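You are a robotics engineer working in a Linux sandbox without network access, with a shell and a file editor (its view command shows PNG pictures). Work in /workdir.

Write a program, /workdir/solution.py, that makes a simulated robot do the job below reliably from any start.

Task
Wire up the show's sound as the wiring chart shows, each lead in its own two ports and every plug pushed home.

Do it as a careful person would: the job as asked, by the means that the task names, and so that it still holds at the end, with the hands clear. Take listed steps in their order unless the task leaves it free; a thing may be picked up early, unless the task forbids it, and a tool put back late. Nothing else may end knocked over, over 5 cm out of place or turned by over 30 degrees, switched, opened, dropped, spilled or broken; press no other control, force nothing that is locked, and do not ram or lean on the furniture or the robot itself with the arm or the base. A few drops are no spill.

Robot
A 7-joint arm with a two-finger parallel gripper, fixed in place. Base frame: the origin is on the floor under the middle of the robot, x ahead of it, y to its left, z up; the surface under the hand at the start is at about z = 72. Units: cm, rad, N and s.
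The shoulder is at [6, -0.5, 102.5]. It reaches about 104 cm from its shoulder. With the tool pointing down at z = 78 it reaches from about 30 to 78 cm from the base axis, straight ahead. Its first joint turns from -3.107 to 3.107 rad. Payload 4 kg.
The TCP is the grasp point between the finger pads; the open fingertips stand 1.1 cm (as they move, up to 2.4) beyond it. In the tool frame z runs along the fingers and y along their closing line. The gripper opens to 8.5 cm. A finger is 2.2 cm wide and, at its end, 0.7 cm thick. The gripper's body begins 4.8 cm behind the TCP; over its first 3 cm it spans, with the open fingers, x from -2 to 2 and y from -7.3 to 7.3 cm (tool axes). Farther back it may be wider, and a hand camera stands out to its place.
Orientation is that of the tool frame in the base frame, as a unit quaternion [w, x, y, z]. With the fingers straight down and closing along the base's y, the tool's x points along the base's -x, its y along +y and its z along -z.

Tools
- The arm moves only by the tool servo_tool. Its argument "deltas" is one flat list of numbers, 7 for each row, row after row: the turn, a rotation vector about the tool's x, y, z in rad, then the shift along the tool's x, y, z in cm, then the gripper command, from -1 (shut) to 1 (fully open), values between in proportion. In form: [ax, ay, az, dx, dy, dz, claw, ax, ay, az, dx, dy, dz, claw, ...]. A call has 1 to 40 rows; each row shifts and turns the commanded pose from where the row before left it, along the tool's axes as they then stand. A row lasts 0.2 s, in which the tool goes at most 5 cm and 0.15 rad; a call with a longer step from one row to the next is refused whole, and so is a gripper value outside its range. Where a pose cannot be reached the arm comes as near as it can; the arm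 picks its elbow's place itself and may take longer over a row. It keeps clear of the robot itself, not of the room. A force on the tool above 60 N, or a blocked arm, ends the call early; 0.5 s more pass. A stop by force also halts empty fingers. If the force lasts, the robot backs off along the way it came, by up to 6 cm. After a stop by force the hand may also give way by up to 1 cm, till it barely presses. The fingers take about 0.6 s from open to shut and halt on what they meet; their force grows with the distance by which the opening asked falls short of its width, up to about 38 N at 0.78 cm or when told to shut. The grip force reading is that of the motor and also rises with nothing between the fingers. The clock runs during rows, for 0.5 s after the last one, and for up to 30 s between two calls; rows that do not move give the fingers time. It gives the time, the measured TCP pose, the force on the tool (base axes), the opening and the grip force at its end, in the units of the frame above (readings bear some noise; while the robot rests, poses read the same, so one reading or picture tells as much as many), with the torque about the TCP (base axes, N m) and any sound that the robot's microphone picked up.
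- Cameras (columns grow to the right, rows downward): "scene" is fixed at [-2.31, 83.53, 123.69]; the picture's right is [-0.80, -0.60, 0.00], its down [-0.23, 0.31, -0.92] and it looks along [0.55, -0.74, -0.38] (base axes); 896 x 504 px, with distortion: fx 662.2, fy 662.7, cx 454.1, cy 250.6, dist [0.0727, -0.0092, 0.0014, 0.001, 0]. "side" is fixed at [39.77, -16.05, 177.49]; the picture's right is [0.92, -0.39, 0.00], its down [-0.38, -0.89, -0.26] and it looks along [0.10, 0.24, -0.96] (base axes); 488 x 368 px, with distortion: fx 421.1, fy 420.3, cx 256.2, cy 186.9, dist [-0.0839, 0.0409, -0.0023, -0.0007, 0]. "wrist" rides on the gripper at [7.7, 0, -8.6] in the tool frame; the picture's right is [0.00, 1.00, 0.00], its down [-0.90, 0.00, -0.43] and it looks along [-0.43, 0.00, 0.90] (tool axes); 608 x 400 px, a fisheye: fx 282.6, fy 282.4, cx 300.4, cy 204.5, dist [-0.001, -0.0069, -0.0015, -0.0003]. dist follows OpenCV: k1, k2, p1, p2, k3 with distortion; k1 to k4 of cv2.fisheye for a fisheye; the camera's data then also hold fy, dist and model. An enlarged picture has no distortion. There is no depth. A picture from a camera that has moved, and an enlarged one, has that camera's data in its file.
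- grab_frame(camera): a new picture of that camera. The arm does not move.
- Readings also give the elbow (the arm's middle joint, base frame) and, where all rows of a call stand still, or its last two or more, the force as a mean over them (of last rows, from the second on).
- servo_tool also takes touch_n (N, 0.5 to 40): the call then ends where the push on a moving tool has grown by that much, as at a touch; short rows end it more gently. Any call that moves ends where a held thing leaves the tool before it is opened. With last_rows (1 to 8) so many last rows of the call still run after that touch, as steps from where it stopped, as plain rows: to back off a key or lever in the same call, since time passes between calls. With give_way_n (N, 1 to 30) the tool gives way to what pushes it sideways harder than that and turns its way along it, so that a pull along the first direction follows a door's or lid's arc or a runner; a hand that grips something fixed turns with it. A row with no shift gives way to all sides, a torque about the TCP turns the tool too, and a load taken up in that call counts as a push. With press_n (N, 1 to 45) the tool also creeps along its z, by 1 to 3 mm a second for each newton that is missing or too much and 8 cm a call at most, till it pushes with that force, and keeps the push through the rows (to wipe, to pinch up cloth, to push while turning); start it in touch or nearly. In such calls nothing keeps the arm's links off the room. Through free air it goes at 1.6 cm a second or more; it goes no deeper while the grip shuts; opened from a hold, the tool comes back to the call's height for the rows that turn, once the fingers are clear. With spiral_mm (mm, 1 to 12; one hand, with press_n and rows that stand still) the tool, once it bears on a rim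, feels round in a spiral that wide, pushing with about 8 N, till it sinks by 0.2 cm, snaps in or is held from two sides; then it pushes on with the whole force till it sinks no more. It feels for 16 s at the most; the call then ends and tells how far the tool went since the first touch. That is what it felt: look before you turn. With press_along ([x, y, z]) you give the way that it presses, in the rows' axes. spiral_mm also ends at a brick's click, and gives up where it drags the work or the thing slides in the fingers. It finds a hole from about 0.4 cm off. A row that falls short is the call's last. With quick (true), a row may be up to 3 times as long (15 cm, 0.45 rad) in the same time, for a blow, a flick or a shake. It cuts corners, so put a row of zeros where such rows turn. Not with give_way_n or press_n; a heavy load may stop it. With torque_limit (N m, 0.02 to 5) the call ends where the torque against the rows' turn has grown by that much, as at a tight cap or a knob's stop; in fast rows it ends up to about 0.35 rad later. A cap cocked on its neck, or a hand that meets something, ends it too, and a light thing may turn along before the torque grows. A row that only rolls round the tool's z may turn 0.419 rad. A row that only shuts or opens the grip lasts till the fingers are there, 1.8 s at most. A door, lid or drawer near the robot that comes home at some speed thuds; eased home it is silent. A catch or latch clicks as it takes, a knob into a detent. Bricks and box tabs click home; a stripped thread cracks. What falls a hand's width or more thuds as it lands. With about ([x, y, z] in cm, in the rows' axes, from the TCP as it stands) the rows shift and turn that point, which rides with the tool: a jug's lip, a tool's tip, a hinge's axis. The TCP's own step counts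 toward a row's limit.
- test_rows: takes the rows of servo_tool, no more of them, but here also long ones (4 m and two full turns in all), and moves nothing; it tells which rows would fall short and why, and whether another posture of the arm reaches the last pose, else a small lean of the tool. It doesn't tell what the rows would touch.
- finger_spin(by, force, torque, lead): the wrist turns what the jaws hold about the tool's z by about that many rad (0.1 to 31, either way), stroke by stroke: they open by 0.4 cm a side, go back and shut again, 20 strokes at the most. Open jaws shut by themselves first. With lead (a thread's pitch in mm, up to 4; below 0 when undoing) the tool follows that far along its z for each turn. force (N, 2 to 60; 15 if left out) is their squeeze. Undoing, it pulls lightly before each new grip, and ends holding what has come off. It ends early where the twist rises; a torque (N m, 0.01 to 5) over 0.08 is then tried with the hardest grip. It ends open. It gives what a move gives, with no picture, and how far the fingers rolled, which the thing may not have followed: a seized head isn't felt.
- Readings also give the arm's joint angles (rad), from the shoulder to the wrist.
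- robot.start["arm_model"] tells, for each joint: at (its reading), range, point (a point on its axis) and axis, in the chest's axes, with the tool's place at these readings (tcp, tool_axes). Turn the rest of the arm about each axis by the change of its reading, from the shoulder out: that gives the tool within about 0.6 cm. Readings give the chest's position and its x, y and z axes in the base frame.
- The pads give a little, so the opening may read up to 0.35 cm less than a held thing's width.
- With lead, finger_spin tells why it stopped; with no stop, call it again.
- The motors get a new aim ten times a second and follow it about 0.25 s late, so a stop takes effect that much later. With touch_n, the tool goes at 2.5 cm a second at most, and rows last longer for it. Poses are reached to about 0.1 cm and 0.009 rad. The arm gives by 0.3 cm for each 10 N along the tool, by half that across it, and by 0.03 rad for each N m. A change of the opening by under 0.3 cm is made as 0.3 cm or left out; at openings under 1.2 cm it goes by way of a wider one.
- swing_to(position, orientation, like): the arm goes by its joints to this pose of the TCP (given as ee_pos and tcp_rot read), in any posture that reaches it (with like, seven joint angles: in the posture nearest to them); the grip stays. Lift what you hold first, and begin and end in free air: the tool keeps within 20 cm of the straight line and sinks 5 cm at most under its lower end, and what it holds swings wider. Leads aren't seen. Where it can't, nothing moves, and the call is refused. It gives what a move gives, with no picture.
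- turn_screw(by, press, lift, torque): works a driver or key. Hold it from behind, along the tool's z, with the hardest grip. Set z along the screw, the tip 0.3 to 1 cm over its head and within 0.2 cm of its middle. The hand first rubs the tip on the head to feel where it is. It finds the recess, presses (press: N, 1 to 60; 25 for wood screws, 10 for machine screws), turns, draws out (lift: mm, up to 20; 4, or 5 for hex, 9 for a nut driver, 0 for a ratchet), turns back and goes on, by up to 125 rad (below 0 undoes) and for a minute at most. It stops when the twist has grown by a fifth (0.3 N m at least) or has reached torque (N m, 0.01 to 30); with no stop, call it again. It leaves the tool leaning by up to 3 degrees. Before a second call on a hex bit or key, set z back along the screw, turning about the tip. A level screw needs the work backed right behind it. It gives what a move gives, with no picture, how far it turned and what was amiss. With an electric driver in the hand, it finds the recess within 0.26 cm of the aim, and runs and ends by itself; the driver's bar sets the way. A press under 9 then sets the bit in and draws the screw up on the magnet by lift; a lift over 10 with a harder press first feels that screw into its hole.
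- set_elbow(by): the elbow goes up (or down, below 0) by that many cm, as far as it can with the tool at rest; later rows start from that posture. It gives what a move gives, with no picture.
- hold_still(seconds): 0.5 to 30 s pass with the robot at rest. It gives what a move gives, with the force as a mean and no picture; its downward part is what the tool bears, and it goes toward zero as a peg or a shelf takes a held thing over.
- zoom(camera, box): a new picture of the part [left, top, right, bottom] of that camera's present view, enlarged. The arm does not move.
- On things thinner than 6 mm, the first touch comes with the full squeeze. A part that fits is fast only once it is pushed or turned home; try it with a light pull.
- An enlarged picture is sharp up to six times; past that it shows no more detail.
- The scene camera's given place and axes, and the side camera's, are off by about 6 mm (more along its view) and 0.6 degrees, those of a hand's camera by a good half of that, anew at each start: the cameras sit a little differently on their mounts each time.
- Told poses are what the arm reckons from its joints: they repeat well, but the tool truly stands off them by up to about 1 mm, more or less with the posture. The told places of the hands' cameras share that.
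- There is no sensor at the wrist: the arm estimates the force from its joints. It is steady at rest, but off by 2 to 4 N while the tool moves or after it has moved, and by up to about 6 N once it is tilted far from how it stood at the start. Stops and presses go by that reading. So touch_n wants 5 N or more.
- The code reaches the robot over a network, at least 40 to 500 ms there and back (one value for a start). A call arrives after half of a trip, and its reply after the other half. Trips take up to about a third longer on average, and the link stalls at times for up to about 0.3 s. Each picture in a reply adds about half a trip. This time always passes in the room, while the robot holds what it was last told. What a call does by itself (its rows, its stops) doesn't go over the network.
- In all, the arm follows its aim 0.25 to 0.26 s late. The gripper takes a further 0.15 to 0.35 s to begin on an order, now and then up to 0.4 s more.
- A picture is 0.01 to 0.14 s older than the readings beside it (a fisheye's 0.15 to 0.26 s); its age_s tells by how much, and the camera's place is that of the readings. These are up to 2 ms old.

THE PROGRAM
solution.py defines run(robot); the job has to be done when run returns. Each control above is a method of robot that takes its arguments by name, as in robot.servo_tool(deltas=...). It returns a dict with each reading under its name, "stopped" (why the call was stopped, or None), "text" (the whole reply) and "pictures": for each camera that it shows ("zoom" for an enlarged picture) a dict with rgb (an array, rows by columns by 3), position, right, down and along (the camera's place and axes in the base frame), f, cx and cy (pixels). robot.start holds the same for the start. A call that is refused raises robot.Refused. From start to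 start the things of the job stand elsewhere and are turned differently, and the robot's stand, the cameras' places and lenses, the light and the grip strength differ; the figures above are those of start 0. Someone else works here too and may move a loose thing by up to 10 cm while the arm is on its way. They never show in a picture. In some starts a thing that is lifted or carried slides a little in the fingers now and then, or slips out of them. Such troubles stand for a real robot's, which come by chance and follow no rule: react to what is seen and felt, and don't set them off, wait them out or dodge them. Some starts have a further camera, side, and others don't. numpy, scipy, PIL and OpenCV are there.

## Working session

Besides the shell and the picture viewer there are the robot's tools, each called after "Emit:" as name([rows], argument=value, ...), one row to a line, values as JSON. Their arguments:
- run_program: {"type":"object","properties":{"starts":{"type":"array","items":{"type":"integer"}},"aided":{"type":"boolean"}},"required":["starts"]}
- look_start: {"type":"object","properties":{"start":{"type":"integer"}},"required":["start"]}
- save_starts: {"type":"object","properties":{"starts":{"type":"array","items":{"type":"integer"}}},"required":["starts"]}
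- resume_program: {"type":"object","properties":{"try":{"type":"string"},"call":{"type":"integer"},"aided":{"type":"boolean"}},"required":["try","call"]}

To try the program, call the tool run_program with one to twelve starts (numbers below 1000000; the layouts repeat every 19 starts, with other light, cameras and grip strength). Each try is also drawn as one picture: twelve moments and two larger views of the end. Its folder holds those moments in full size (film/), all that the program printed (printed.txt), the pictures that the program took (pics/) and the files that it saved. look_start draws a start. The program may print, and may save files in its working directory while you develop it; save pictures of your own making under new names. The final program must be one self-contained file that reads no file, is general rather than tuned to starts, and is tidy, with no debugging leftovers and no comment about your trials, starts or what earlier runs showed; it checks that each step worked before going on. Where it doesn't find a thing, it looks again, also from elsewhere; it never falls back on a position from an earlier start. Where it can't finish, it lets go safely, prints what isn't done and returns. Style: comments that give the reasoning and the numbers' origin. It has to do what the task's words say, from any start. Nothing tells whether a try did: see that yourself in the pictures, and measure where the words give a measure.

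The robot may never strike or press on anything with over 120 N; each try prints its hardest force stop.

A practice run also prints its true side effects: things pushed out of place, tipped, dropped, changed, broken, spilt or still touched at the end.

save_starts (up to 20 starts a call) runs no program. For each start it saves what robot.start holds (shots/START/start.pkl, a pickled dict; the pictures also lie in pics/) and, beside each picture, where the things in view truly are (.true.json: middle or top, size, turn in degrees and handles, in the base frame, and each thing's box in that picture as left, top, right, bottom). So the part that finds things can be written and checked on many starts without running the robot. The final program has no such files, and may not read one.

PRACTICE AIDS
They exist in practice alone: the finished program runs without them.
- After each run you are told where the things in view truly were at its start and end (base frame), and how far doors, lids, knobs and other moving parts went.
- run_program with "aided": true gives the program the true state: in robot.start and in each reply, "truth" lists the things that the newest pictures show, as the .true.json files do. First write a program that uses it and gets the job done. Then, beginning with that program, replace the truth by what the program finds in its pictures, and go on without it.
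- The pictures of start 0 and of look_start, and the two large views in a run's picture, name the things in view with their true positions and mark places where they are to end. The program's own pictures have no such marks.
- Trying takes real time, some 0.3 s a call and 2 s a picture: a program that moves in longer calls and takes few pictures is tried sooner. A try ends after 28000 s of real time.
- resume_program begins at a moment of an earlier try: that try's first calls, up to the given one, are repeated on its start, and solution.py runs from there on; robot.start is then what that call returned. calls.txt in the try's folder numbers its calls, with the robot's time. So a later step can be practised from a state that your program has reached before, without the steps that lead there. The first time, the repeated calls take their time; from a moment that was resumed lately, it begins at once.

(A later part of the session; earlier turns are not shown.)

View /workdir/dev/m1.png

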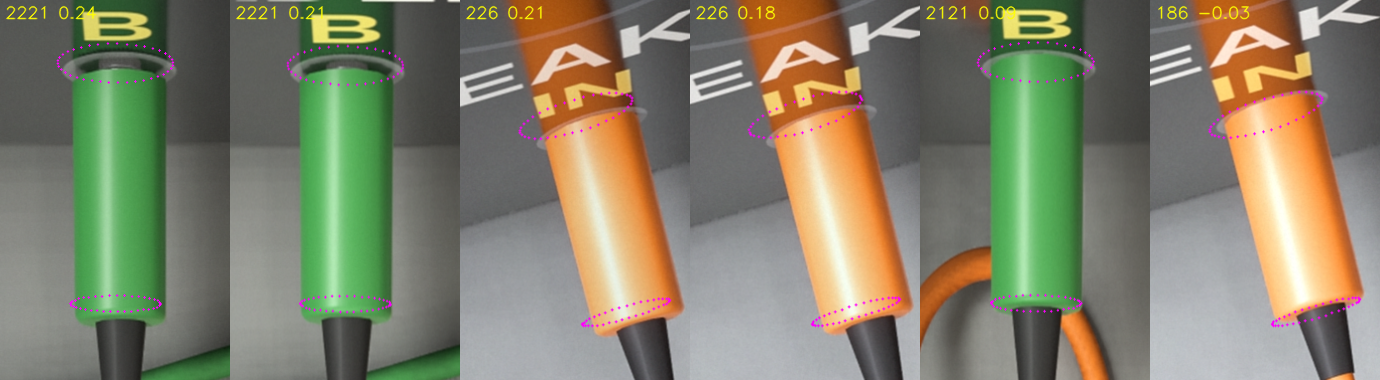

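```bash
cd /workdir; ls dev dev/src; wc -l dev/src/*; cat dev/build.sh; cat dev/src/g_work.py
```

```text
dev:
base.py
build.sh
ch1.py
closes.py
debug.py
fit1.py
fit2.py
fit3.py
fit4.py
fit5.py
hands.pkl
handview.py
lay.py
lg.py
m1.png
m2.png
m3.png
mkhands.py
mont.py
off1.py
off2.py
off3.py
pick.py
pr.sh
rect.py
resume.sh
rings.py
rough.pkl
rough.py
sc1.py
seat1.py
show.py
show.sh
sol.py
src
src_v1
src_v2
src_v3
strip.py
sum.sh
t0.py
t1.py
t2.py
t3.py
t4.py
t5.py
t6.py
t7.py

dev/src:
a_core.py
b_survey.py
c_chart.py
d_leads.py
e_plan.py
f_measure.py
g_work.py
  369 dev/src/a_core.py
  239 dev/src/b_survey.py
  122 dev/src/c_chart.py
  194 dev/src/d_leads.py
  307 dev/src/e_plan.py
   80 dev/src/f_measure.py
  406 dev/src/g_work.py
 1717 total
#!/bin/bash
# build.sh [test-file]  -> solution.py with harness ; build.sh final -> clean
cd /workdir
if [ "$1" = final ]; then cat dev/src/*.py > solution.py; else cat dev/src/*.py $@ dev/debug.py > solution.py; fi
cat dev/src/*.py > dev/sol.py
python3 -m py_compile solution.py && wc -l solution.py


# ------------------------------------------------------------------------------ the work

# How far a barrel may seem to stand from its port, in cm.  A picture tells it to about 0.1;
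# a plug that the catch hasn't taken stops 0.3 or more short.
HOME = 0.2
TOUCH = 12      # N; well over the force reading's error, which is up to 6
STEPS = 60      # twelve plugs, with four more tries for each


class Job:
    """Takes the plugs to their ports, one by one."""

    def __init__(self, arm, desk, wiring):
        self.arm, self.desk, self.wiring = arm, desk, wiring
        self.planner = Planner(arm, desk)
        self.colours = {name: colour for colour, ends in wiring.items() for name in ends}
        self.sizes = {colour: MINI if desk.ports[ends[0]][1] > 0 else JACK for colour, ends in wiring.items()}
        self.tries = dict.fromkeys(wiring, 0)       # steps spent on a lead since it last got on
        self.troubles = 0

    def open_ports(self, colour):
        return [name for name in self.wiring[colour] if name not in self.desk.plugged]

    def anchor(self, colour):
        """The place of the port that already holds one end of this lead, or None."""
        return next((self.desk.ports[name] for name in self.wiring[colour] if name in self.desk.plugged), None)

    # Getting about.

    def is_clear(self, way, margin):
        """Whether the hand keeps that margin through the poses, or what it has at their ends."""
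        poses = np.concatenate([np.linspace(a, b, 2 + int(np.linalg.norm((b - a) * (1, 1, 1, 12, 12, 12)) / 1.5))
                                for a, b in zip(way, way[1:])])
        clear = self.desk.clearance(poses, self.arm.opening)
        return clear.min() > min(margin, clear[0] - 0.1, clear[-1] - 0.1)

    def travel(self, goal):
        """Take the empty hand to a pose, straight or else by way of a height above the boxes."""
        arm = self.arm

        def raised(pose):
            return np.r_[min(pose[0], -4), pose[1], max(pose[2], 18), pose[3:]]

        ways = [[goal], [raised(goal), goal], [raised(arm.aim), goal], [raised(arm.aim), raised(goal), goal]]
        for way in ways:
            if self.is_clear([arm.aim, *way], 1.5) and arm.can(*way):
                break
        else:
            self.tidy_posture(goal)
            way = ways[1]
            if not arm.can(*way):
                raise Trouble("a pose is out of reach")
        if not arm.arrive(*way):
            raise Trouble("the arm was stopped on its way")

    def tidy_posture(self, near):
        """Go by the joints into the plain posture, high up and far from the boxes."""
        arm = self.arm
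        arm.move(np.r_[min(arm.aim[0], -6), arm.aim[1], max(arm.aim[2], 26), arm.aim[3:]])
        arm.swing(np.r_[-15, np.clip(near[1], -28, 28), 28, near[3], 0, 0])

    # Looking.

    def tile(self, low, high, height, yaw=0.0, x=None):
        """A view of a part of the table from above it, with that part's corners."""
        low, high = np.maximum(low, (-STRIP - 1, -99)), np.minimum(high, (0, 99))
        corners = grid((low[0], high[0] + 0.3), (low[1], high[1]), [0])
        middle = (low + high) / 2
        pose = viewing_pose(self.arm, corners, (x or min(middle[0], -6), middle[1], height), yaw)
        self.travel(pose)
        if height > 30 and not self.arm.is_plain():
            go_high(self.arm, pose)
        return self.arm.look(corners), low, high

    def top_view(self, tiles):
        loose = {colour: (size, len(self.open_ports(colour))) for colour, size in self.sizes.items()
                 if self.open_ports(colour)}
        note('top', tiles=[(len(_SPY.log), t[0].picture, t[1], t[2]) for t in tiles], plugged=dict(self.desk.plugged))
        return TopView(tiles, loose, [self.desk.ports[name] for name in self.desk.plugged])

    def scan(self):
        """The whole table before the boxes, in overlapping tiles.

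        After each trouble the camera changes between two sets of places.  The second is
        farther back, and so sees under the plugs that are in their ports.
        """
        stations, half, x = (((27, -2, -31), 17, None), ((33, 11, -12, -36), 14, -23))[self.troubles % 2]
        return self.top_view([self.tile((-STRIP - 1, y - half), (0, y + half), 38, x=x)
                              for y in stations[::1 if self.arm.aim[1] > 0 else -1]])

    def look_again(self, grasp):
        """A close view of a plug that is about to be taken, and the plug as seen in it."""
        plug = grasp.plug
        top = self.top_view([self.tile(plug.middle[:2] - 6, plug.middle[:2] + 6, 27, grasp.pose[3])])
        for seen in top.plugs:
            if seen.colour == plug.colour and np.linalg.norm(seen.middle - plug.middle) < 1.1:
                return top, seen
        self.planner.failed.append(grasp)
        raise Trouble(f"the {plug.colour} plug is not where it was seen")

    def gap_at(self, name):
        """How far the plug in this port stands out, or None if none is seen from three sides."""
        port = self.desk.ports[name]
        patch = port + grid((-6.5, 0.5), (-2.5, 2.5), (-1, 1))
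        for aside in (0, -7, 7):
            self.travel(viewing_pose(self.arm, patch, port + (-6, aside, 24)))
            note('seat', name=name)
            gap = measure_gap(self.arm.look(patch), port, self.sizes[self.colours[name]])
            say('GAP', name, gap, FIT)
            if gap is not None:
                return gap
        return None

    # Handling.

    @contextlib.contextmanager
    def holding(self, grasp):
        """Take hold of a thing on the table.  Whatever happens then, let go in the end."""
        arm = self.arm
        arm.opening = grasp.opening
        self.planner.failed.append(grasp)       # if the place comes up again, this didn't work
        self.travel(grasp.above(7))
        try:
            if not (arm.arrive(grasp.above(1.6), step=1.5, touch_n=TOUCH)
                    and arm.move(grasp.pose, step=0.6, rest=2, touch_n=TOUCH)):
                raise Trouble("the arm was stopped over the table")
            # The arm is soft: on a cord, 0.45 cm thick, it stays high and feels next to nothing.
            if arm.measured()[2] > grasp.pose[2] + (0.3 if grasp.kind == "cord" else 0.2):
                raise Trouble("a finger came down on something")
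            if grasp.kind == "plug":
                arm.grip(0.0)
            else:
                # A little lower still.  That puts some 5 N on a cord, and keeps leaning fingers
                # on the table as they shut.
                arm.move(shifted(grasp.pose, (0, 0, -0.12)), rest=1)
                if grasp.kind == "barrel":
                    arm.opening = 0.0
                    arm.move(arm.aim, rest=6)
            if grasp.kind != "cord":
                self.check_grip(grasp.plug.size)
            yield
        finally:
            self.let_go(grasp.opening and grasp.opening + 0.4)

    def is_held(self, size):
        # The pads give, so the reading may be up to 0.35 short.
        return -0.35 < self.arm.reply["opening"] - 2 * size[0] < 0.15

    def check_grip(self, size):
        if not self.is_held(size):
            raise Trouble(f"the fingers are {self.arm.reply['opening']:.2f} cm apart, not {2 * size[0]:.2f}")

    def let_go(self, opening):
        """Open the fingers, if they are shut on something, and draw them straight back."""
        arm = self.arm
        if arm.opening == 0 < opening:
            arm.grip(opening)
        arm.aim = arm.measured()
        away = shifted(arm.aim, (-0.5 * (arm.aim[0] > -3 and arm.aim[2] > 2), 0, 0))
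        arm.move(away, shifted(away, -7 * tool_axes(away)[:, 2]), step=2)

    def shift(self, top, grasp):
        """Get a plug out into the open, by its barrel or by its cord."""
        arm, plug = self.arm, grasp.plug
        if grasp.kind == "barrel":      # there is little room round it, so look closely
            rough, grasp = grasp, self.planner.barrel_pinch(*self.look_again(grasp))
            if grasp is None:
                self.planner.failed.append(rough)
                raise Trouble("seen from close by, the plug can't be pinched")
            grasp.plug = plug
            self.planner.set_goal(top, top.trace(plug), grasp, self.anchor(plug.colour))
            # Just over the other leads.
            way = [grasp.above(1.4), shifted(grasp.goal, (0, 0, 1.4)), shifted(grasp.goal, (0, 0, 0.2))]
        else:
            way = [shifted(grasp.goal, (0, 0, -0.12))]
        say('SHIFT', grasp.kind, plug.colour, plug.middle[:2], np.degrees(wrap(plug.yaw)), 'at', grasp.pose[:3], np.degrees(wrap(grasp.pose[3:])), 'behind', grasp.behind, 'cost', grasp.cost, 'by', (grasp.goal - grasp.pose)[:2], np.degrees(grasp.goal[3] - grasp.pose[3]))
        with self.holding(grasp):
            if not (self.is_clear([arm.aim, *way], 0.3) and arm.can(*way)):
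                raise Trouble("no way to an open place was found")
            arm.move(*way, step=0.6, touch_n=15)        # a snag stops the hand before it can tear

    def carry(self, first, last):
        """Take a plug through the first poses, turn it well away from the boxes and go on
        through the last ones.  It passes over the cords that arch out of the ports."""
        arm = self.arm
        for x, z in ((-10, 6.5), (-8, 8), (-13, 6.5), (-7, 12), (-10, 16)):
            out, turned = [np.r_[min(pose[0], x), pose[1], z, pose[3:]] for pose in (first[-1], last[0])]
            for middle in ([turned], [out, turned]):
                way = [*first, *middle, *last]
                if self.is_clear([first[-1], *middle, last[0]], 1.0) and arm.can(*way):
                    if not arm.arrive(*way, step=2.5):
                        raise Trouble("the plug slipped out, or the arm was stopped")
                    return
        raise Trouble("no way was found to carry the plug")

    def press(self, force, spiral=3):
        """Feel for the hole and push with that force; True if the plug was heard to snap in."""
        arm = self.arm
        reply = arm.call("servo_tool", deltas=arm.deltas([np.zeros(6)] * 3), press_n=force, spiral_mm=spiral,
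                         press_along=tool_axes(arm.aim)[0].tolist())
        arm.aim = arm.measured()
        return "snap" in reply["text"]

    def before_port(self, hold, port, back):
        """The hand's pose that has the barrel's front that far before the port."""
        roll = self.planner.port_roll(hold, port, slack=0.4)
        if roll is None:
            raise Trouble("the port can't be reached with the plug held like this")
        return self.arm.unwound(hold.pose(port - (back, 0, 0), roll))

    def line_up(self, grasp, hold, port):
        """Measure the plug in the fingers, and set its pin 1.5 cm before the port.

        It may have lain askew on a cord, or have slid on the way.  Gives the new hold.
        """
        arm, size = self.arm, grasp.plug.size
        for _ in range(3):
            self.check_grip(size)
            ends = hold.at(np.array([-BARREL - SLEEVE, size[2] + 1.2]))[:, None] + [(0, -1.5, 0), (0, 1.5, 0)]
            note('hand', hold=hold, plug=grasp.plug, pose=arm.measured())
            view = arm.look(placed(arm.measured(), ends.reshape(-1, 3)))
            seen = measure_hold(view, arm.measured(), hold, size) or hold
            change, hold = np.linalg.norm(seen.at(size[2]) - hold.at(size[2])), seen
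            say('HOLD', FIT, 'change', change, 'tilt', np.degrees(hold.tilt), hold.front)
            if change < 0.3:
                break
            arm.arrive(self.before_port(hold, port, size[2] + 1.5), step=1.2)
        return hold

    def insert(self, grasp, hold, port):
        """From before the port, get the pin into its hole and push; True if it snapped in."""
        arm, pin = self.arm, grasp.plug.size[2]
        for spiral in (3, 6):
            hold = self.line_up(grasp, hold, port)
            arm.move(self.before_port(hold, port, pin + 0.3), step=1.2)
            if self.press(PUSH, spiral):
                return True
            say('NOSNAP', placed(arm.aim, hold.front[None])[0] - port)
            if placed(arm.aim, hold.front[None])[0, 0] > 0.5 - pin:     # in, but not home
                return False
            arm.arrive(shifted(arm.aim, (-1, 0, 0)), self.before_port(hold, port, pin + 1.5), step=1.2)
        raise Trouble("the pin did not find the hole")

    def plug_in(self, rough, name):
        """Take a plug from the table to the port of that name."""
        arm, port = self.arm, self.desk.ports[name]
        top, plug = self.look_again(rough)
        grasp = self.planner.for_plugging(top, plug, port)
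        if grasp is None or grasp.cost > rough.cost + 2:
            self.planner.failed.append(rough)
            raise Trouble("seen from close by, the plug can't be taken")
        say('GRASP', plug.colour, name, plug.middle[:2], grasp.pose[:3], np.degrees(wrap(grasp.pose[3:])), grasp.opening, 'cost', grasp.cost)
        pin = plug.size[2]
        with self.holding(grasp):
            grasp.pose = arm.measured()
            hold, lifted = grasp.hold(), [grasp.above(6)]
            from_tip = np.arange(0, pin + 1, 0.1)
            crossed = from_tip[top.read(top.heights(plug), plug.at(BARREL / 2 + pin - from_tip)) > 0]
            if len(crossed):
                # Draw the pin out from under the cord that crosses it, or it would hook it.
                back = np.r_[-(crossed.max() + 0.7) * heading(plug.yaw), 0, 0, 0]
                say('BACKOUT', back[:2])
                if self.is_clear([arm.aim, grasp.above(0.3) + back], 0.3):
                    lifted = [grasp.above(0.3) + back, grasp.above(6) + back]
            try:
                self.carry(lifted, [self.before_port(hold, port, pin + 1.5)])
                snapped = self.insert(grasp, hold, port)
            except Trouble as trouble:
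                say('PUTBACK', trouble)
                if self.is_held(plug.size) and arm.aim[2] > 2:      # lay it back, don't drop it
                    self.carry([shifted(arm.aim, (-3, 0, 0))], [grasp.above(6), grasp.above(0.5)])
                raise
        self.desk.plugged[name] = None
        self.see_home(name, HOME if snapped else 0)
        self.planner.failed.remove(grasp)
        self.tries[plug.colour] = 0

    def push_home(self, name, gap):
        """Take a plug that stands out of its port again, and push it as hard as a plug needs.

        The hand starts with more tilt, as it sags more.
        """
        arm, tilt = self.arm, rad(23)
        hold = Hold(Hold((0, 0, -0.45), tilt).at(BARREL / 2 + 0.7), tilt)
        del self.desk.plugged[name]     # no obstacle, for now
        try:
            pose = self.before_port(hold, self.desk.ports[name], gap)
            arm.opening = 2.4
            self.travel(shifted(pose, -7 * tool_axes(pose)[:, 2]))
            if arm.arrive(pose, step=1.5):
                arm.grip(0.0)
                if self.is_held(self.sizes[self.colours[name]]):
                    say('AGAIN', self.press(HARD_PUSH))
            self.let_go(2.4)
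        finally:
            self.desk.plugged[name] = gap

    def see_home(self, name, allowed=HOME):
        """Look at a port, and push its plug again as long as it stands out farther than allowed."""
        for pushes_left in (2, 1, 0):
            gap = self.gap_at(name)
            if gap is None:
                self.desk.plugged.pop(name, None)
                raise Trouble(f"there is no plug in {name}")
            self.desk.plugged[name] = gap
            if gap < allowed or not pushes_left:
                return
            self.push_home(name, gap)
            allowed = HOME

    # Choosing.

    def fetch(self, top, colour):
        """Deal with a lead whose loose plug isn't seen."""
        tries, anchor = self.tries[colour], self.anchor(colour)
        if tries == 1:
            raise Trouble(f"no {colour} plug is seen")     # so first look from elsewhere
        for name in self.open_ports(colour) if tries % 4 == 3 else []:
            if self.gap_at(name) is not None:       # it is in after all
                return self.see_home(name)
        ends = [end for end in top.cord_ends(colour, self.sizes[colour])
                if anchor is None or np.linalg.norm((end.middle - anchor)[:2] - (-2, 0)) > 4]
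        ends = [end for end in ends if end.middle[0] < 1 - STRIP] or ends
        say('ENDS', colour, [end.middle[:2].round(1) for end in ends])
        grasp = ends and self.planner.for_shifting(top, ends[tries % len(ends)], anchor)
        if not grasp:
            raise Trouble(f"neither a {colour} plug nor a hold on its cord is seen")
        self.shift(top, grasp)

    def step(self):
        """Look at the table and do the next thing that brings a plug to its port."""
        top = self.scan()
        # Where faint plugs have led to nothing, they are set aside for a while.
        loose = {colour: [plug for plug in top.plugs if plug.colour == colour
                          and (plug.score > SURE or self.tries[colour] % 4 < 2)]
                 for colour in self.wiring if self.open_ports(colour)}
        say('SCAN', ' '.join('%s(%.1f %.1f %d %.2f)' % (p.colour[0], *p.middle[:2], np.degrees(wrap(p.yaw)), p.score) for p in top.plugs))

        def urgency(colour):
            # Plugged leads hang over the table, so those nearest the boxes go first.  A lead
            # that is begun is finished, unless it keeps giving trouble.
            nearest = max((plug.middle[0] for plug in loose[colour]), default=0)
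            return self.tries[colour] // 6, len(self.open_ports(colour)), -nearest

        colour = min(loose, key=urgency)
        self.tries[colour] += 1
        plugs = loose[colour]
        if not plugs:
            return self.fetch(top, colour)
        # The first plug is best the one nearer the table's edge, and goes to the outer port:
        # that way its cord drags the second plug least, and not over the edge.
        name = max(self.open_ports(colour), key=lambda name: abs(self.desk.ports[name][1]))
        outermost = min(plug.middle[0] for plug in plugs)

        def best(grasps):
            return min(filter(None, grasps), default=None, key=lambda grasp: (
                grasp.cost + min(0.15 * (grasp.plug.middle[0] - outermost), 0.6) + 2 * (grasp.plug.score < SURE)))

        grasp = best(self.planner.for_plugging(top, plug, self.desk.ports[name]) for plug in plugs)
        if grasp is None or grasp.cost > 2:
            shift = best(self.planner.for_shifting(top, plug, self.anchor(colour)) for plug in plugs)
            say('costs', colour, grasp and grasp.cost, shift and (shift.kind, round(shift.cost, 2)))
            if shift and (grasp is None or shift.cost < grasp.cost):
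                return self.shift(top, shift)
        if grasp is None:
            raise Trouble(f"no hold on the {colour} lead is found")
        self.plug_in(grasp, name)

    def work(self):
        """Plug everything in, then look at each port again: later cords tug at earlier plugs."""
        for _ in range(STEPS):
            try:
                if len(self.desk.plugged) < len(self.colours):
                    self.step()
                    continue
                for name in self.desk.ports:
                    self.see_home(name)
                break
            except (Trouble, self.arm.robot.Refused) as trouble:
                say('TROUBLE', trouble)
                self.troubles += 1

    def undone(self):
        """A line for each port that isn't as the chart shows."""
        gaps = self.desk.plugged
        return [f"the {colour} plug is not {'known to be home in' if name in gaps else 'in'} {name}"
                for name, colour in self.colours.items() if gaps.get(name) is None or gaps[name] > HOME]


def run(robot):
    arm = Arm(robot)
    try:
        desk = Desk(find_ports(arm))
        note('ports', ports=desk.ports)
        wiring = read_chart(arm)
        say('CHART', wiring == WIRING or wiring)
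    except (Trouble, robot.Refused) as trouble:
        print(f"Not done: nothing is plugged in, as {trouble}.")
        return
    job = Job(arm, desk, wiring)
    job.work()
    arm.move(np.r_[min(arm.aim[0], -10), arm.aim[1], max(arm.aim[2], 25), arm.aim[3:]])
    undone = job.undone()
    print(f"Not done: {'; '.join(undone)}." if undone else "All six leads are plugged in as the chart shows.")
```

```bash
cd /workdir; cat dev/src/a_core.py dev/src/f_measure.py
```

```text
"""Patch the six leads between the sound boxes as the wiring chart shows.

The hand camera finds the row of ports and, from the same pictures, its own true place on
the hand.  Each plug is then looked for on the table, taken by its barrel, measured in the
fingers, felt into its port and pushed until it is home.  A plug that can't be taken where
it lies is first moved into the open.  At the end every port is looked at again.

Lengths are in cm, angles in rad.  Once the ports are found, all places are in the "desk
frame": the box fronts are the plane x = 0, x points into them, y runs to the left along
them and z = 0 is the table top.  A pose of the hand is (x, y, z, yaw, tilt, roll): the
middle of the shut fingertips, the heading of the hand's camera side, how far the fingers
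point ahead of straight down, and the roll about the heading.
"""
import contextlib
import itertools

import cv2
import numpy as np
from PIL import Image, ImageDraw, ImageFont
from scipy import ndimage, optimize
from scipy.spatial.transform import Rotation

rad = np.radians

TABLE_Z = 72.0      # the task's figure for the table top, base frame
TIP = 2.4           # the task's figure: shut fingertips beyond the TCP
FULL_OPEN = 8.5
STILL = 3           # rows of rest (0.2 s each) that let the arm settle for a picture

# The equipment, as measured in enlarged pictures.  The ports' places along the row only
# tell which ring is which; each port is measured anew.
PORT_PATTERN = {
    "HOST OUT": 36.0, "GUEST OUT": 28.0, "STOVE OUT": 20.0,
    "MIXER IN 1": 11.8, "MIXER IN 2": 7.4, "MIXER IN 3": 3.0,
    "MIXER A": -3.0, "MIXER B": -7.4, "MIXER MON": -11.8,
    "RECORDER A": -20.3, "RECORDER B": -25.1, "SPEAKER IN": -35.7,
}
PORT_Z = 4.0        # ports above the table
RING_R = 0.87       # the grey ring round each port

# The two sizes of plug: the barrel's radius, and the pin's radius and length.  The mini
# plugs belong in the six ports on the left, whose holes are the narrow ones.  Behind each
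# barrel a black sleeve leads to the cord.
MINI, JACK = (0.6, 0.175, 1.4), (0.7, 0.32, 3.0)
BARREL, SLEEVE, CORD_R = 2.8, 1.0, 0.225
CORD_LENGTH = 48.0
STRIP = 28.0        # depth of the table before the boxes


class Trouble(Exception):
    """A step did not work; the text says what was seen or felt."""


# ---------------------------------------------------------------------------- geometry

def wrap(angle):
    return (angle + np.pi) % (2 * np.pi) - np.pi


def unit(v):
    return v / np.linalg.norm(v, axis=-1, keepdims=True)


def heading(yaw):
    return np.stack([np.cos(yaw), np.sin(yaw), np.zeros_like(yaw)], -1)


def flat(places, z=0.0):
    """Points at height z from places on the table that are given as x + iy."""
    return np.stack([places.real, places.imag, np.full(places.shape, z)], -1)


def tool_axes(pose):
    """The tool's x, y, z as columns, for one pose or an array of them."""
    angles = np.asarray(pose, float)[..., [3, 5, 4]] * [1, 1, -1]
    return Rotation.from_euler("ZXY", angles).as_matrix() * [1, -1, -1]


def pose_from(tip, axes, near_yaw):
    yaw, roll, pitch = Rotation.from_matrix(axes * [1, -1, -1]).as_euler("ZXY")
    return np.r_[tip, near_yaw + wrap(yaw - near_yaw), -pitch, roll]


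def shifted(pose, shift):
    return np.r_[pose[:3] + shift, pose[3:]]


def grid(*values):
    """Every combination of the values, one to a row."""
    return np.array(list(itertools.product(*values)), float)


class Frame:
    """A level frame, given by its origin and its yaw in the base frame."""

    def __init__(self, x=0.0, y=0.0, yaw=0.0):
        self.origin = np.array([x, y, TABLE_Z])
        self.yaw = yaw
        self.axes = Rotation.from_euler("z", yaw).as_matrix()

    def from_base(self, points):
        return (np.asarray(points) - self.origin) @ self.axes

    def to_base(self, points):
        return np.asarray(points) @ self.axes.T + self.origin


class View:
    """A picture with its camera placed in a frame.

    mount corrects the told place: a rotation vector and a shift, in the camera's own axes.
    """

    def __init__(self, picture, frame, mount=np.zeros(6)):
        self.picture = picture
        self.rgb = picture["rgb"]
        told = np.column_stack([picture[k] for k in ("right", "down", "along")])
        self.position = frame.from_base(picture["position"] + told @ mount[3:])
        self.axes = frame.axes.T @ told @ Rotation.from_rotvec(mount[:3]).as_matrix()
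        self.f = np.array([picture["f"], picture.get("fy", picture["f"])])
        self.centre = np.array([picture["cx"], picture["cy"]])

    def project(self, points):
        return self.pixels((points - self.position) @ self.axes)

    def pixels(self, local):
        """Pixels of points that are given in the camera's own axes."""
        xy, depth = local[..., :2], local[..., 2:]
        model, k = self.picture.get("model"), self.picture.get("dist")
        if model == "fisheye":
            r = np.linalg.norm(xy, axis=-1, keepdims=True) + 1e-9
            t = np.arctan2(r, depth)
            xy = xy / r * t * np.polyval(np.r_[k[::-1], 1], t * t)
        else:
            xy = xy / np.maximum(depth, 1e-3)
            if model == "radial":       # the tangential terms are under a pixel
                r2 = np.minimum((xy * xy).sum(-1, keepdims=True), 2.0)
                xy = xy * np.polyval([k[4], k[1], k[0], 1], r2)
        return xy * self.f + self.centre

    def rays(self, pixels):
        """Unit rays through pixels of an enlarged (so undistorted) picture."""
        xy = (np.asarray(pixels) - self.centre) / self.f
        return unit(xy @ self.axes[:, :2].T + self.axes[:, 2])

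    def on_plane(self, pixels, axis, level):
        """Where those rays meet the plane on which that coordinate has that level."""
        rays = self.rays(pixels)
        return self.position + rays * ((level - self.position[axis]) / rays[..., axis, None])

    def sample(self, points):
        """The colours at a 2-D array of points, and which of them lie in the picture."""
        px = self.project(points).astype(np.float32)
        seen = ((px > 0) & (px < np.array(self.rgb.shape[1::-1]) - 1)).all(-1)
        seen &= unit(points - self.position) @ self.axes[:, 2] > 0.5
        colours = cv2.remap(self.rgb, px[..., 0], px[..., 1], cv2.INTER_LINEAR,
                            borderMode=cv2.BORDER_REPLICATE)
        return colours.astype(np.float32), seen


# ------------------------------------------------------------------------------ the arm

class Arm:
    """The robot's controls, with poses in a frame of our choice."""

    def __init__(self, robot):
        self.robot = robot
        self.reply = start = robot.start
        self.frame = Frame()
        self.mount = np.zeros(6)
        self.opening = FULL_OPEN
        model = start["arm_model"]
        joints = np.array(model["point"]) @ np.array(start["chest axes"]) + start["chest position"]
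        self.shoulder = joints[1]
        self.upper_arm = np.linalg.norm(joints[3] - joints[1])
        self.forearm = np.linalg.norm(joints[5] - joints[3])
        self.wrist_to_tip = np.linalg.norm(joints[5] - start["ee_pos"]) + TIP
        # With the elbow up, the yaw is the sum of the first and the last joint.  Counting
        # it on from there, without wrapping, keeps every turn inside that joint's range.
        self.aim = np.zeros(6)
        self.aim[3] = self.azimuth(self.frame.from_base(start["ee_pos"])) + start["joint angles"][6]
        self.aim = self.measured()
        self.lens = View(start["pictures"]["wrist"], self.frame)
        axes = tool_axes(self.aim)
        self.told_camera = ((self.lens.position - self.aim[:3]) @ axes, axes.T @ self.lens.axes)

    def measured(self):
        w, x, y, z = self.reply["tcp_rot"]
        axes = self.frame.axes.T @ Rotation.from_quat([x, y, z, w]).as_matrix()
        tip = self.frame.from_base(self.reply["ee_pos"]) + TIP * axes[:, 2]
        return pose_from(tip, axes, self.aim[3])

    def force(self):
        return np.array(self.reply.get("mean force", self.reply["wrist_force"])) @ self.frame.axes

    def use_frame(self, frame):
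        self.aim[:3] = frame.from_base(self.frame.to_base(self.aim[:3]))
        self.aim[3] += self.frame.yaw - frame.yaw
        self.frame = frame

    def camera_in_tool(self):
        """The hand camera's place (from the fingertips) and axes, in the tool's axes."""
        place, axes = self.told_camera
        turn = Rotation.from_rotvec(self.mount[:3]).as_matrix()
        return place + axes @ self.mount[3:], axes @ turn

    # Reach.

    def azimuth(self, points):
        """The heading from the shoulder to the points; it doesn't jump anywhere in front."""
        d = self.frame.to_base(points) - self.shoulder
        return np.arctan2(d[..., 1], d[..., 0]) - self.frame.yaw

    def unwound(self, poses):
        """The same poses, with yaws that put the last joint inside its range."""
        poses = np.array(poses, float)
        azimuth = self.azimuth(poses[..., :3] - self.wrist_to_tip * tool_axes(poses)[..., 2])
        poses[..., 3] = azimuth + wrap(poses[..., 3] - azimuth)
        return poses

    def strain(self, poses):
        """How hard poses are on the arm, elbow up: 0 is easy, from 1 on they are shunned.

        Joint 4 lets the wrist be 24.4 to 73.5 cm from the shoulder, joint 6 bends 2.04 rad
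        and joint 7 turns 3.05 rad.  Near those ends the arm swings its elbow far out.
        """
        axes = tool_axes(poses)
        wrist = poses[..., :3] - self.wrist_to_tip * axes[..., 2]
        line = wrist - self.frame.from_base(self.shoulder)
        span = np.linalg.norm(line, axis=-1)
        corner = (self.forearm ** 2 + span ** 2 - self.upper_arm ** 2) / (2 * self.forearm * span)
        slope = np.arcsin(line[..., 2] / span) - np.arccos(np.clip(corner, -1, 1))
        azimuth = self.azimuth(wrist)
        forearm = heading(azimuth) * np.cos(slope)[..., None]
        forearm[..., 2] = np.sin(slope)
        bend = np.arccos(np.clip((forearm * axes[..., 2]).sum(-1), -1, 1))
        twist = np.abs(wrap(poses[..., 3] - azimuth))
        over_base = np.linalg.norm(line[..., :2], axis=-1)
        return np.max([(32 - span) / 6.5, (span - 66) / 6, (bend - 1.6) / 0.3, (twist - 2.0) / 0.95,
                       (22 - over_base) / 10, np.zeros_like(span)], axis=0)

    # Moving.

    def call(self, name, **arguments):
        self.reply = getattr(self.robot, name)(**arguments)
        return self.reply

    def rows(self, poses, step, turn=0.14):
        """Rows from the present aim through the poses, each with the pose it ends at."""
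        rows, last = [], self.aim
        for goal in poses:
            start, change = last, goal - last
            angle = np.linalg.norm(change[3:])
            plain_roll = not np.any(np.abs(np.r_[start[4:], goal[4:], change[:3]]) > 1e-6)
            count = max((np.linalg.norm(change[:3]) + TIP * np.linalg.norm(change[4:])) / step,
                        angle * (1 + abs(np.sin(goal[5]))) ** 0.5 / (0.4 if plain_roll else turn))
            for share in np.linspace(0, 1, int(count) + 2)[1:]:
                pose = start + share * change
                a, b = tool_axes(last), tool_axes(pose)
                shift = (pose[:3] - TIP * b[:, 2] - last[:3] + TIP * a[:, 2]) @ a
                rows.append((np.r_[Rotation.from_matrix(a.T @ b).as_rotvec(), shift], pose))
                last = pose
        return rows

    def deltas(self, steps):
        claw = 2 * self.opening / FULL_OPEN - 1
        return [float(v) for step in steps for v in (*step, claw)]

    def can(self, *poses):
        """Whether the arm, from its present posture, can follow this way."""
        for step, turn in ((4.0, 0.14), (8.0, 0.3), (20.0, 0.7)):
            rows = self.rows(poses, step, turn)
            if len(rows) <= 40:
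                break
        try:
            reply = self.robot.test_rows(deltas=self.deltas(r for r, _ in rows))
        except self.robot.Refused:
            return False
        return "fall short" not in reply["text"]

    def move(self, *poses, step=4.0, rest=0, **options):
        """Go through the poses, step cm to a row, then stand for rest rows.

        Gives False if the arm was stopped or fell short.
        """
        rows = self.rows(poses, step) + [(np.zeros(6), poses[-1])] * rest
        for i in range(0, len(rows), 40):
            part = rows[i:i + 40]
            reply = self.call("servo_tool", deltas=self.deltas(r for r, _ in part), **options)
            self.aim = part[-1][1]
            if reply["stopped"] or "out of reach" in reply["text"]:
                self.aim = self.measured()
                return False
        return True

    def arrive(self, *poses, **options):
        """Move, and come to rest exactly at the last pose, which has to be in free air.

        Rows count from the robot's own aim, and that shifts when the hand bears on
        something.  A miss beyond the task's 0.1 cm and 0.009 rad is such a shift.
        """
        if not self.move(*poses, rest=STILL, **options):
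            return False
        miss = np.abs(self.measured() - self.aim)
        if miss[:3].max() < 0.12 and miss[3:].max() < 0.011:
            return True
        self.aim = self.measured()
        return self.move(poses[-1], rest=STILL)

    def grip(self, opening):
        """Drive the fingers to this opening; gives the opening that they reached."""
        self.opening = opening
        return self.call("servo_tool", deltas=self.deltas([np.zeros(6)]))["opening"]

    def swing(self, pose):
        """Go to the pose by the joints, into the plain posture with the elbow up.

        Close to the robot the wrist may have turned over.  Turning it back takes the hand
        round a cone as wide as the wrist is bent, and a wide one is refused.  It is then done
        high above the chart, with the fingers along the forearm.
        """
        try:
            self.swing_direct(pose)
        except self.robot.Refused:
            azimuth = self.azimuth(pose[:3])
            tip = self.frame.from_base(self.shoulder) + 43 * heading(azimuth)
            straight = np.r_[tip[:2], 42, azimuth, rad(58), 0]
            if self.can(straight):
                self.move(straight)
            self.swing_direct(straight)
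            self.swing_direct(pose)

    def swing_direct(self, pose):
        pose = self.unwound(pose)
        axes = self.frame.axes @ tool_axes(pose)
        azimuth = self.azimuth(pose[:3])
        like = [azimuth + self.frame.yaw, 0.4, 0.0, 1.7, 0.0, 1.0, pose[3] - azimuth]
        self.call("swing_to", position=(self.frame.to_base(pose[:3]) - TIP * axes[:, 2]).tolist(),
                  orientation=np.roll(Rotation.from_matrix(axes).as_quat(), 1).tolist(),
                  like=[float(q) for q in like])
        self.aim = pose
        self.aim = self.measured()

    def is_plain(self):
        """Whether the elbow is about up and the wrist not turned over, as strain assumes."""
        q = self.reply["joint angles"]
        return q[1] > -0.45 and abs(q[2]) < 0.7 and abs(q[4]) < 1.3

    # Looking.

    def pixels_from(self, poses, points):
        """Where the points would lie in the hand camera's picture: poses by points by 2."""
        place, camera_axes = self.camera_in_tool()
        local = (points - poses[:, None, :3]) @ tool_axes(poses)
        return self.lens.pixels((local - place) @ camera_axes)

    def look(self, points):
        """An enlarged picture from the hand camera, just wide enough for the points.

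        The picture is a quarter of a second old, so the move before it has to end with
        STILL rows of rest.
        """
        px = self.pixels_from(self.measured()[None], np.asarray(points, float))[0]
        size = np.array(self.lens.rgb.shape[1::-1])
        low = np.clip(px.min(0), 1, size - 42)
        high = np.clip(px.max(0), low + 40, size - 1)
        picture = self.robot.zoom(camera="wrist", box=np.r_[low, high].tolist())["pictures"]["zoom"]
        return View(picture, self.frame, self.mount)



# ----------------------------------------------------------------------- measuring a plug

def outline_fit(view, size, fronts, axes, width, with_pin):
    """How well the outline of a plug lies on edges of the picture, from 0 to 1.

    There is one trial place for each of fronts (the middle of the barrel's front) and axes.
    Colours are compared across the outline, width cm to either side of it.
    """
    r, pin_r, pin = size
    to_eye = view.position - fronts
    side = unit(np.cross(axes, to_eye))
    basis = np.stack([axes, side, np.cross(side, axes)], 1)
    blur = 0.7 * width * view.f[0] / np.linalg.norm(to_eye[0])
    picture = cv2.GaussianBlur(view.rgb.astype(np.float32), (0, 0), blur)

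    def rim(ahead, radius, degrees):
        return np.column_stack([np.full(len(degrees), ahead), radius * heading(rad(degrees))[:, :2]])

    def colours(out):
        # The barrel's rear is rounded off.  The pads hide the sides but for their front end.
        parts = [rim(out, r, np.linspace(35, 145, 10)), rim(-BARREL - out, 0.88 * r, np.linspace(50, 130, 10)),
                 grid(np.linspace(-0.55 if with_pin else -2.3, -0.1, 5), (-r - out, r + out), [0])]
        if with_pin:
            parts += [grid(np.linspace(0.6, pin - 0.35, 3), (-pin_r - out, pin_r + out), [0]),
                      grid([pin + out], np.linspace(-0.35, 0.35, 6) * pin_r, [0]),
                      rim(out, r, -np.array([30, 40, 50, 58, 122, 130, 140, 150]))]
        px = view.project(fronts[:, None] + np.concatenate(parts) @ basis).astype(np.float32)
        return cv2.remap(picture, px, None, cv2.INTER_LINEAR, borderMode=cv2.BORDER_REPLICATE)

    step = np.linalg.norm(colours(width) - colours(-width), axis=-1)
    edge = step / (step + 20)       # saturates, so that no single glint decides
    if with_pin:
        # The far half of the front rim is an edge of its own only to an eye well ahead of it.
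        shows = np.clip((to_eye * axes).sum(-1, keepdims=True) / 0.6 - 1, 0, 1)
        edge[:, -8:] = shows * edge[:, -8:] + (1 - shows) * 0.3
    return edge.mean(1)


def measure_hold(view, pose, hold, size):
    """The hold as this picture of the hand shows it, or None if the plug isn't made out.

    Between the pads a plug can slide two ways and pitch.  Its small freedom to the side is
    fitted too, lest it spoil the rest.
    """
    axes = tool_axes(pose)
    sight = unit((pose[:3] - view.position) @ axes + hold.front) * [1, 0, 1]
    ways = np.array([hold.at(1) - hold.front, sight, (0, 1, 0)])

    def best_of(trials, width):
        """The best of each row of trials, and its fit."""
        tried = trials.reshape(-1, 5)
        tilts = hold.tilt + tried[:, 3]
        along = np.column_stack([np.cos(tilts), tried[:, 4], np.sin(tilts)])
        fit = outline_fit(view, size, placed(pose, hold.front + tried[:, :3] @ ways), along @ axes.T, width, True)
        # In doubt, the plug has neither pitched nor slid.
        fit -= 0.02 * np.minimum(np.abs(tried[:, 3]) / 0.1, 1) + 0.02 * (tried[:, :2] ** 2).sum(1)
        fit = fit.reshape(trials.shape[:2])
        return trials[np.arange(len(fit)), fit.argmax(1)], fit.max(1)

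    # Only a sharp fit tells the pitches apart, so each is fitted by itself.
    pitches = grid([0], [0], [0], rad(np.arange(-30, 31, 2)), [0])
    best, _ = best_of(pitches[:, None] + grid(np.linspace(-1.2, 1.2, 49), np.linspace(-0.9, 0.9, 10), (-0.04, 0.04),
                                              [0], [0]), 0.04)
    steps = grid(*[(0, -1, 1)] * 5) * [0.03, 0.12, 0.03, rad(0.5), 0.015]
    for scale in (1, 1, 0.7, 0.5, 0.3):
        best, fits = best_of(best[:, None] + scale * steps, 0.02)
    best, fit = best[fits.argmax()], fits.max()
    global FIT; FIT = fit
    return Hold(hold.front + best[:3] @ ways, hold.tilt + best[3]) if fit > 0.5 else None


def measure_gap(view, port, size):
    """How far a plug stands out of its port, from a picture from above; None if none is seen."""
    trials = grid(np.arange(-0.15, size[2], 0.03), np.linspace(-0.16, 0.16, 9), np.linspace(-0.12, 0.12, 7))
    fronts = port + trials * [-1, 1, 0]
    fit = outline_fit(view, size, fronts, heading(trials[:, 2]), 0.04, False)
    global FIT; FIT = fit.max()
    return trials[fit.argmax(), 0] if fit.max() > 0.56 else None
```

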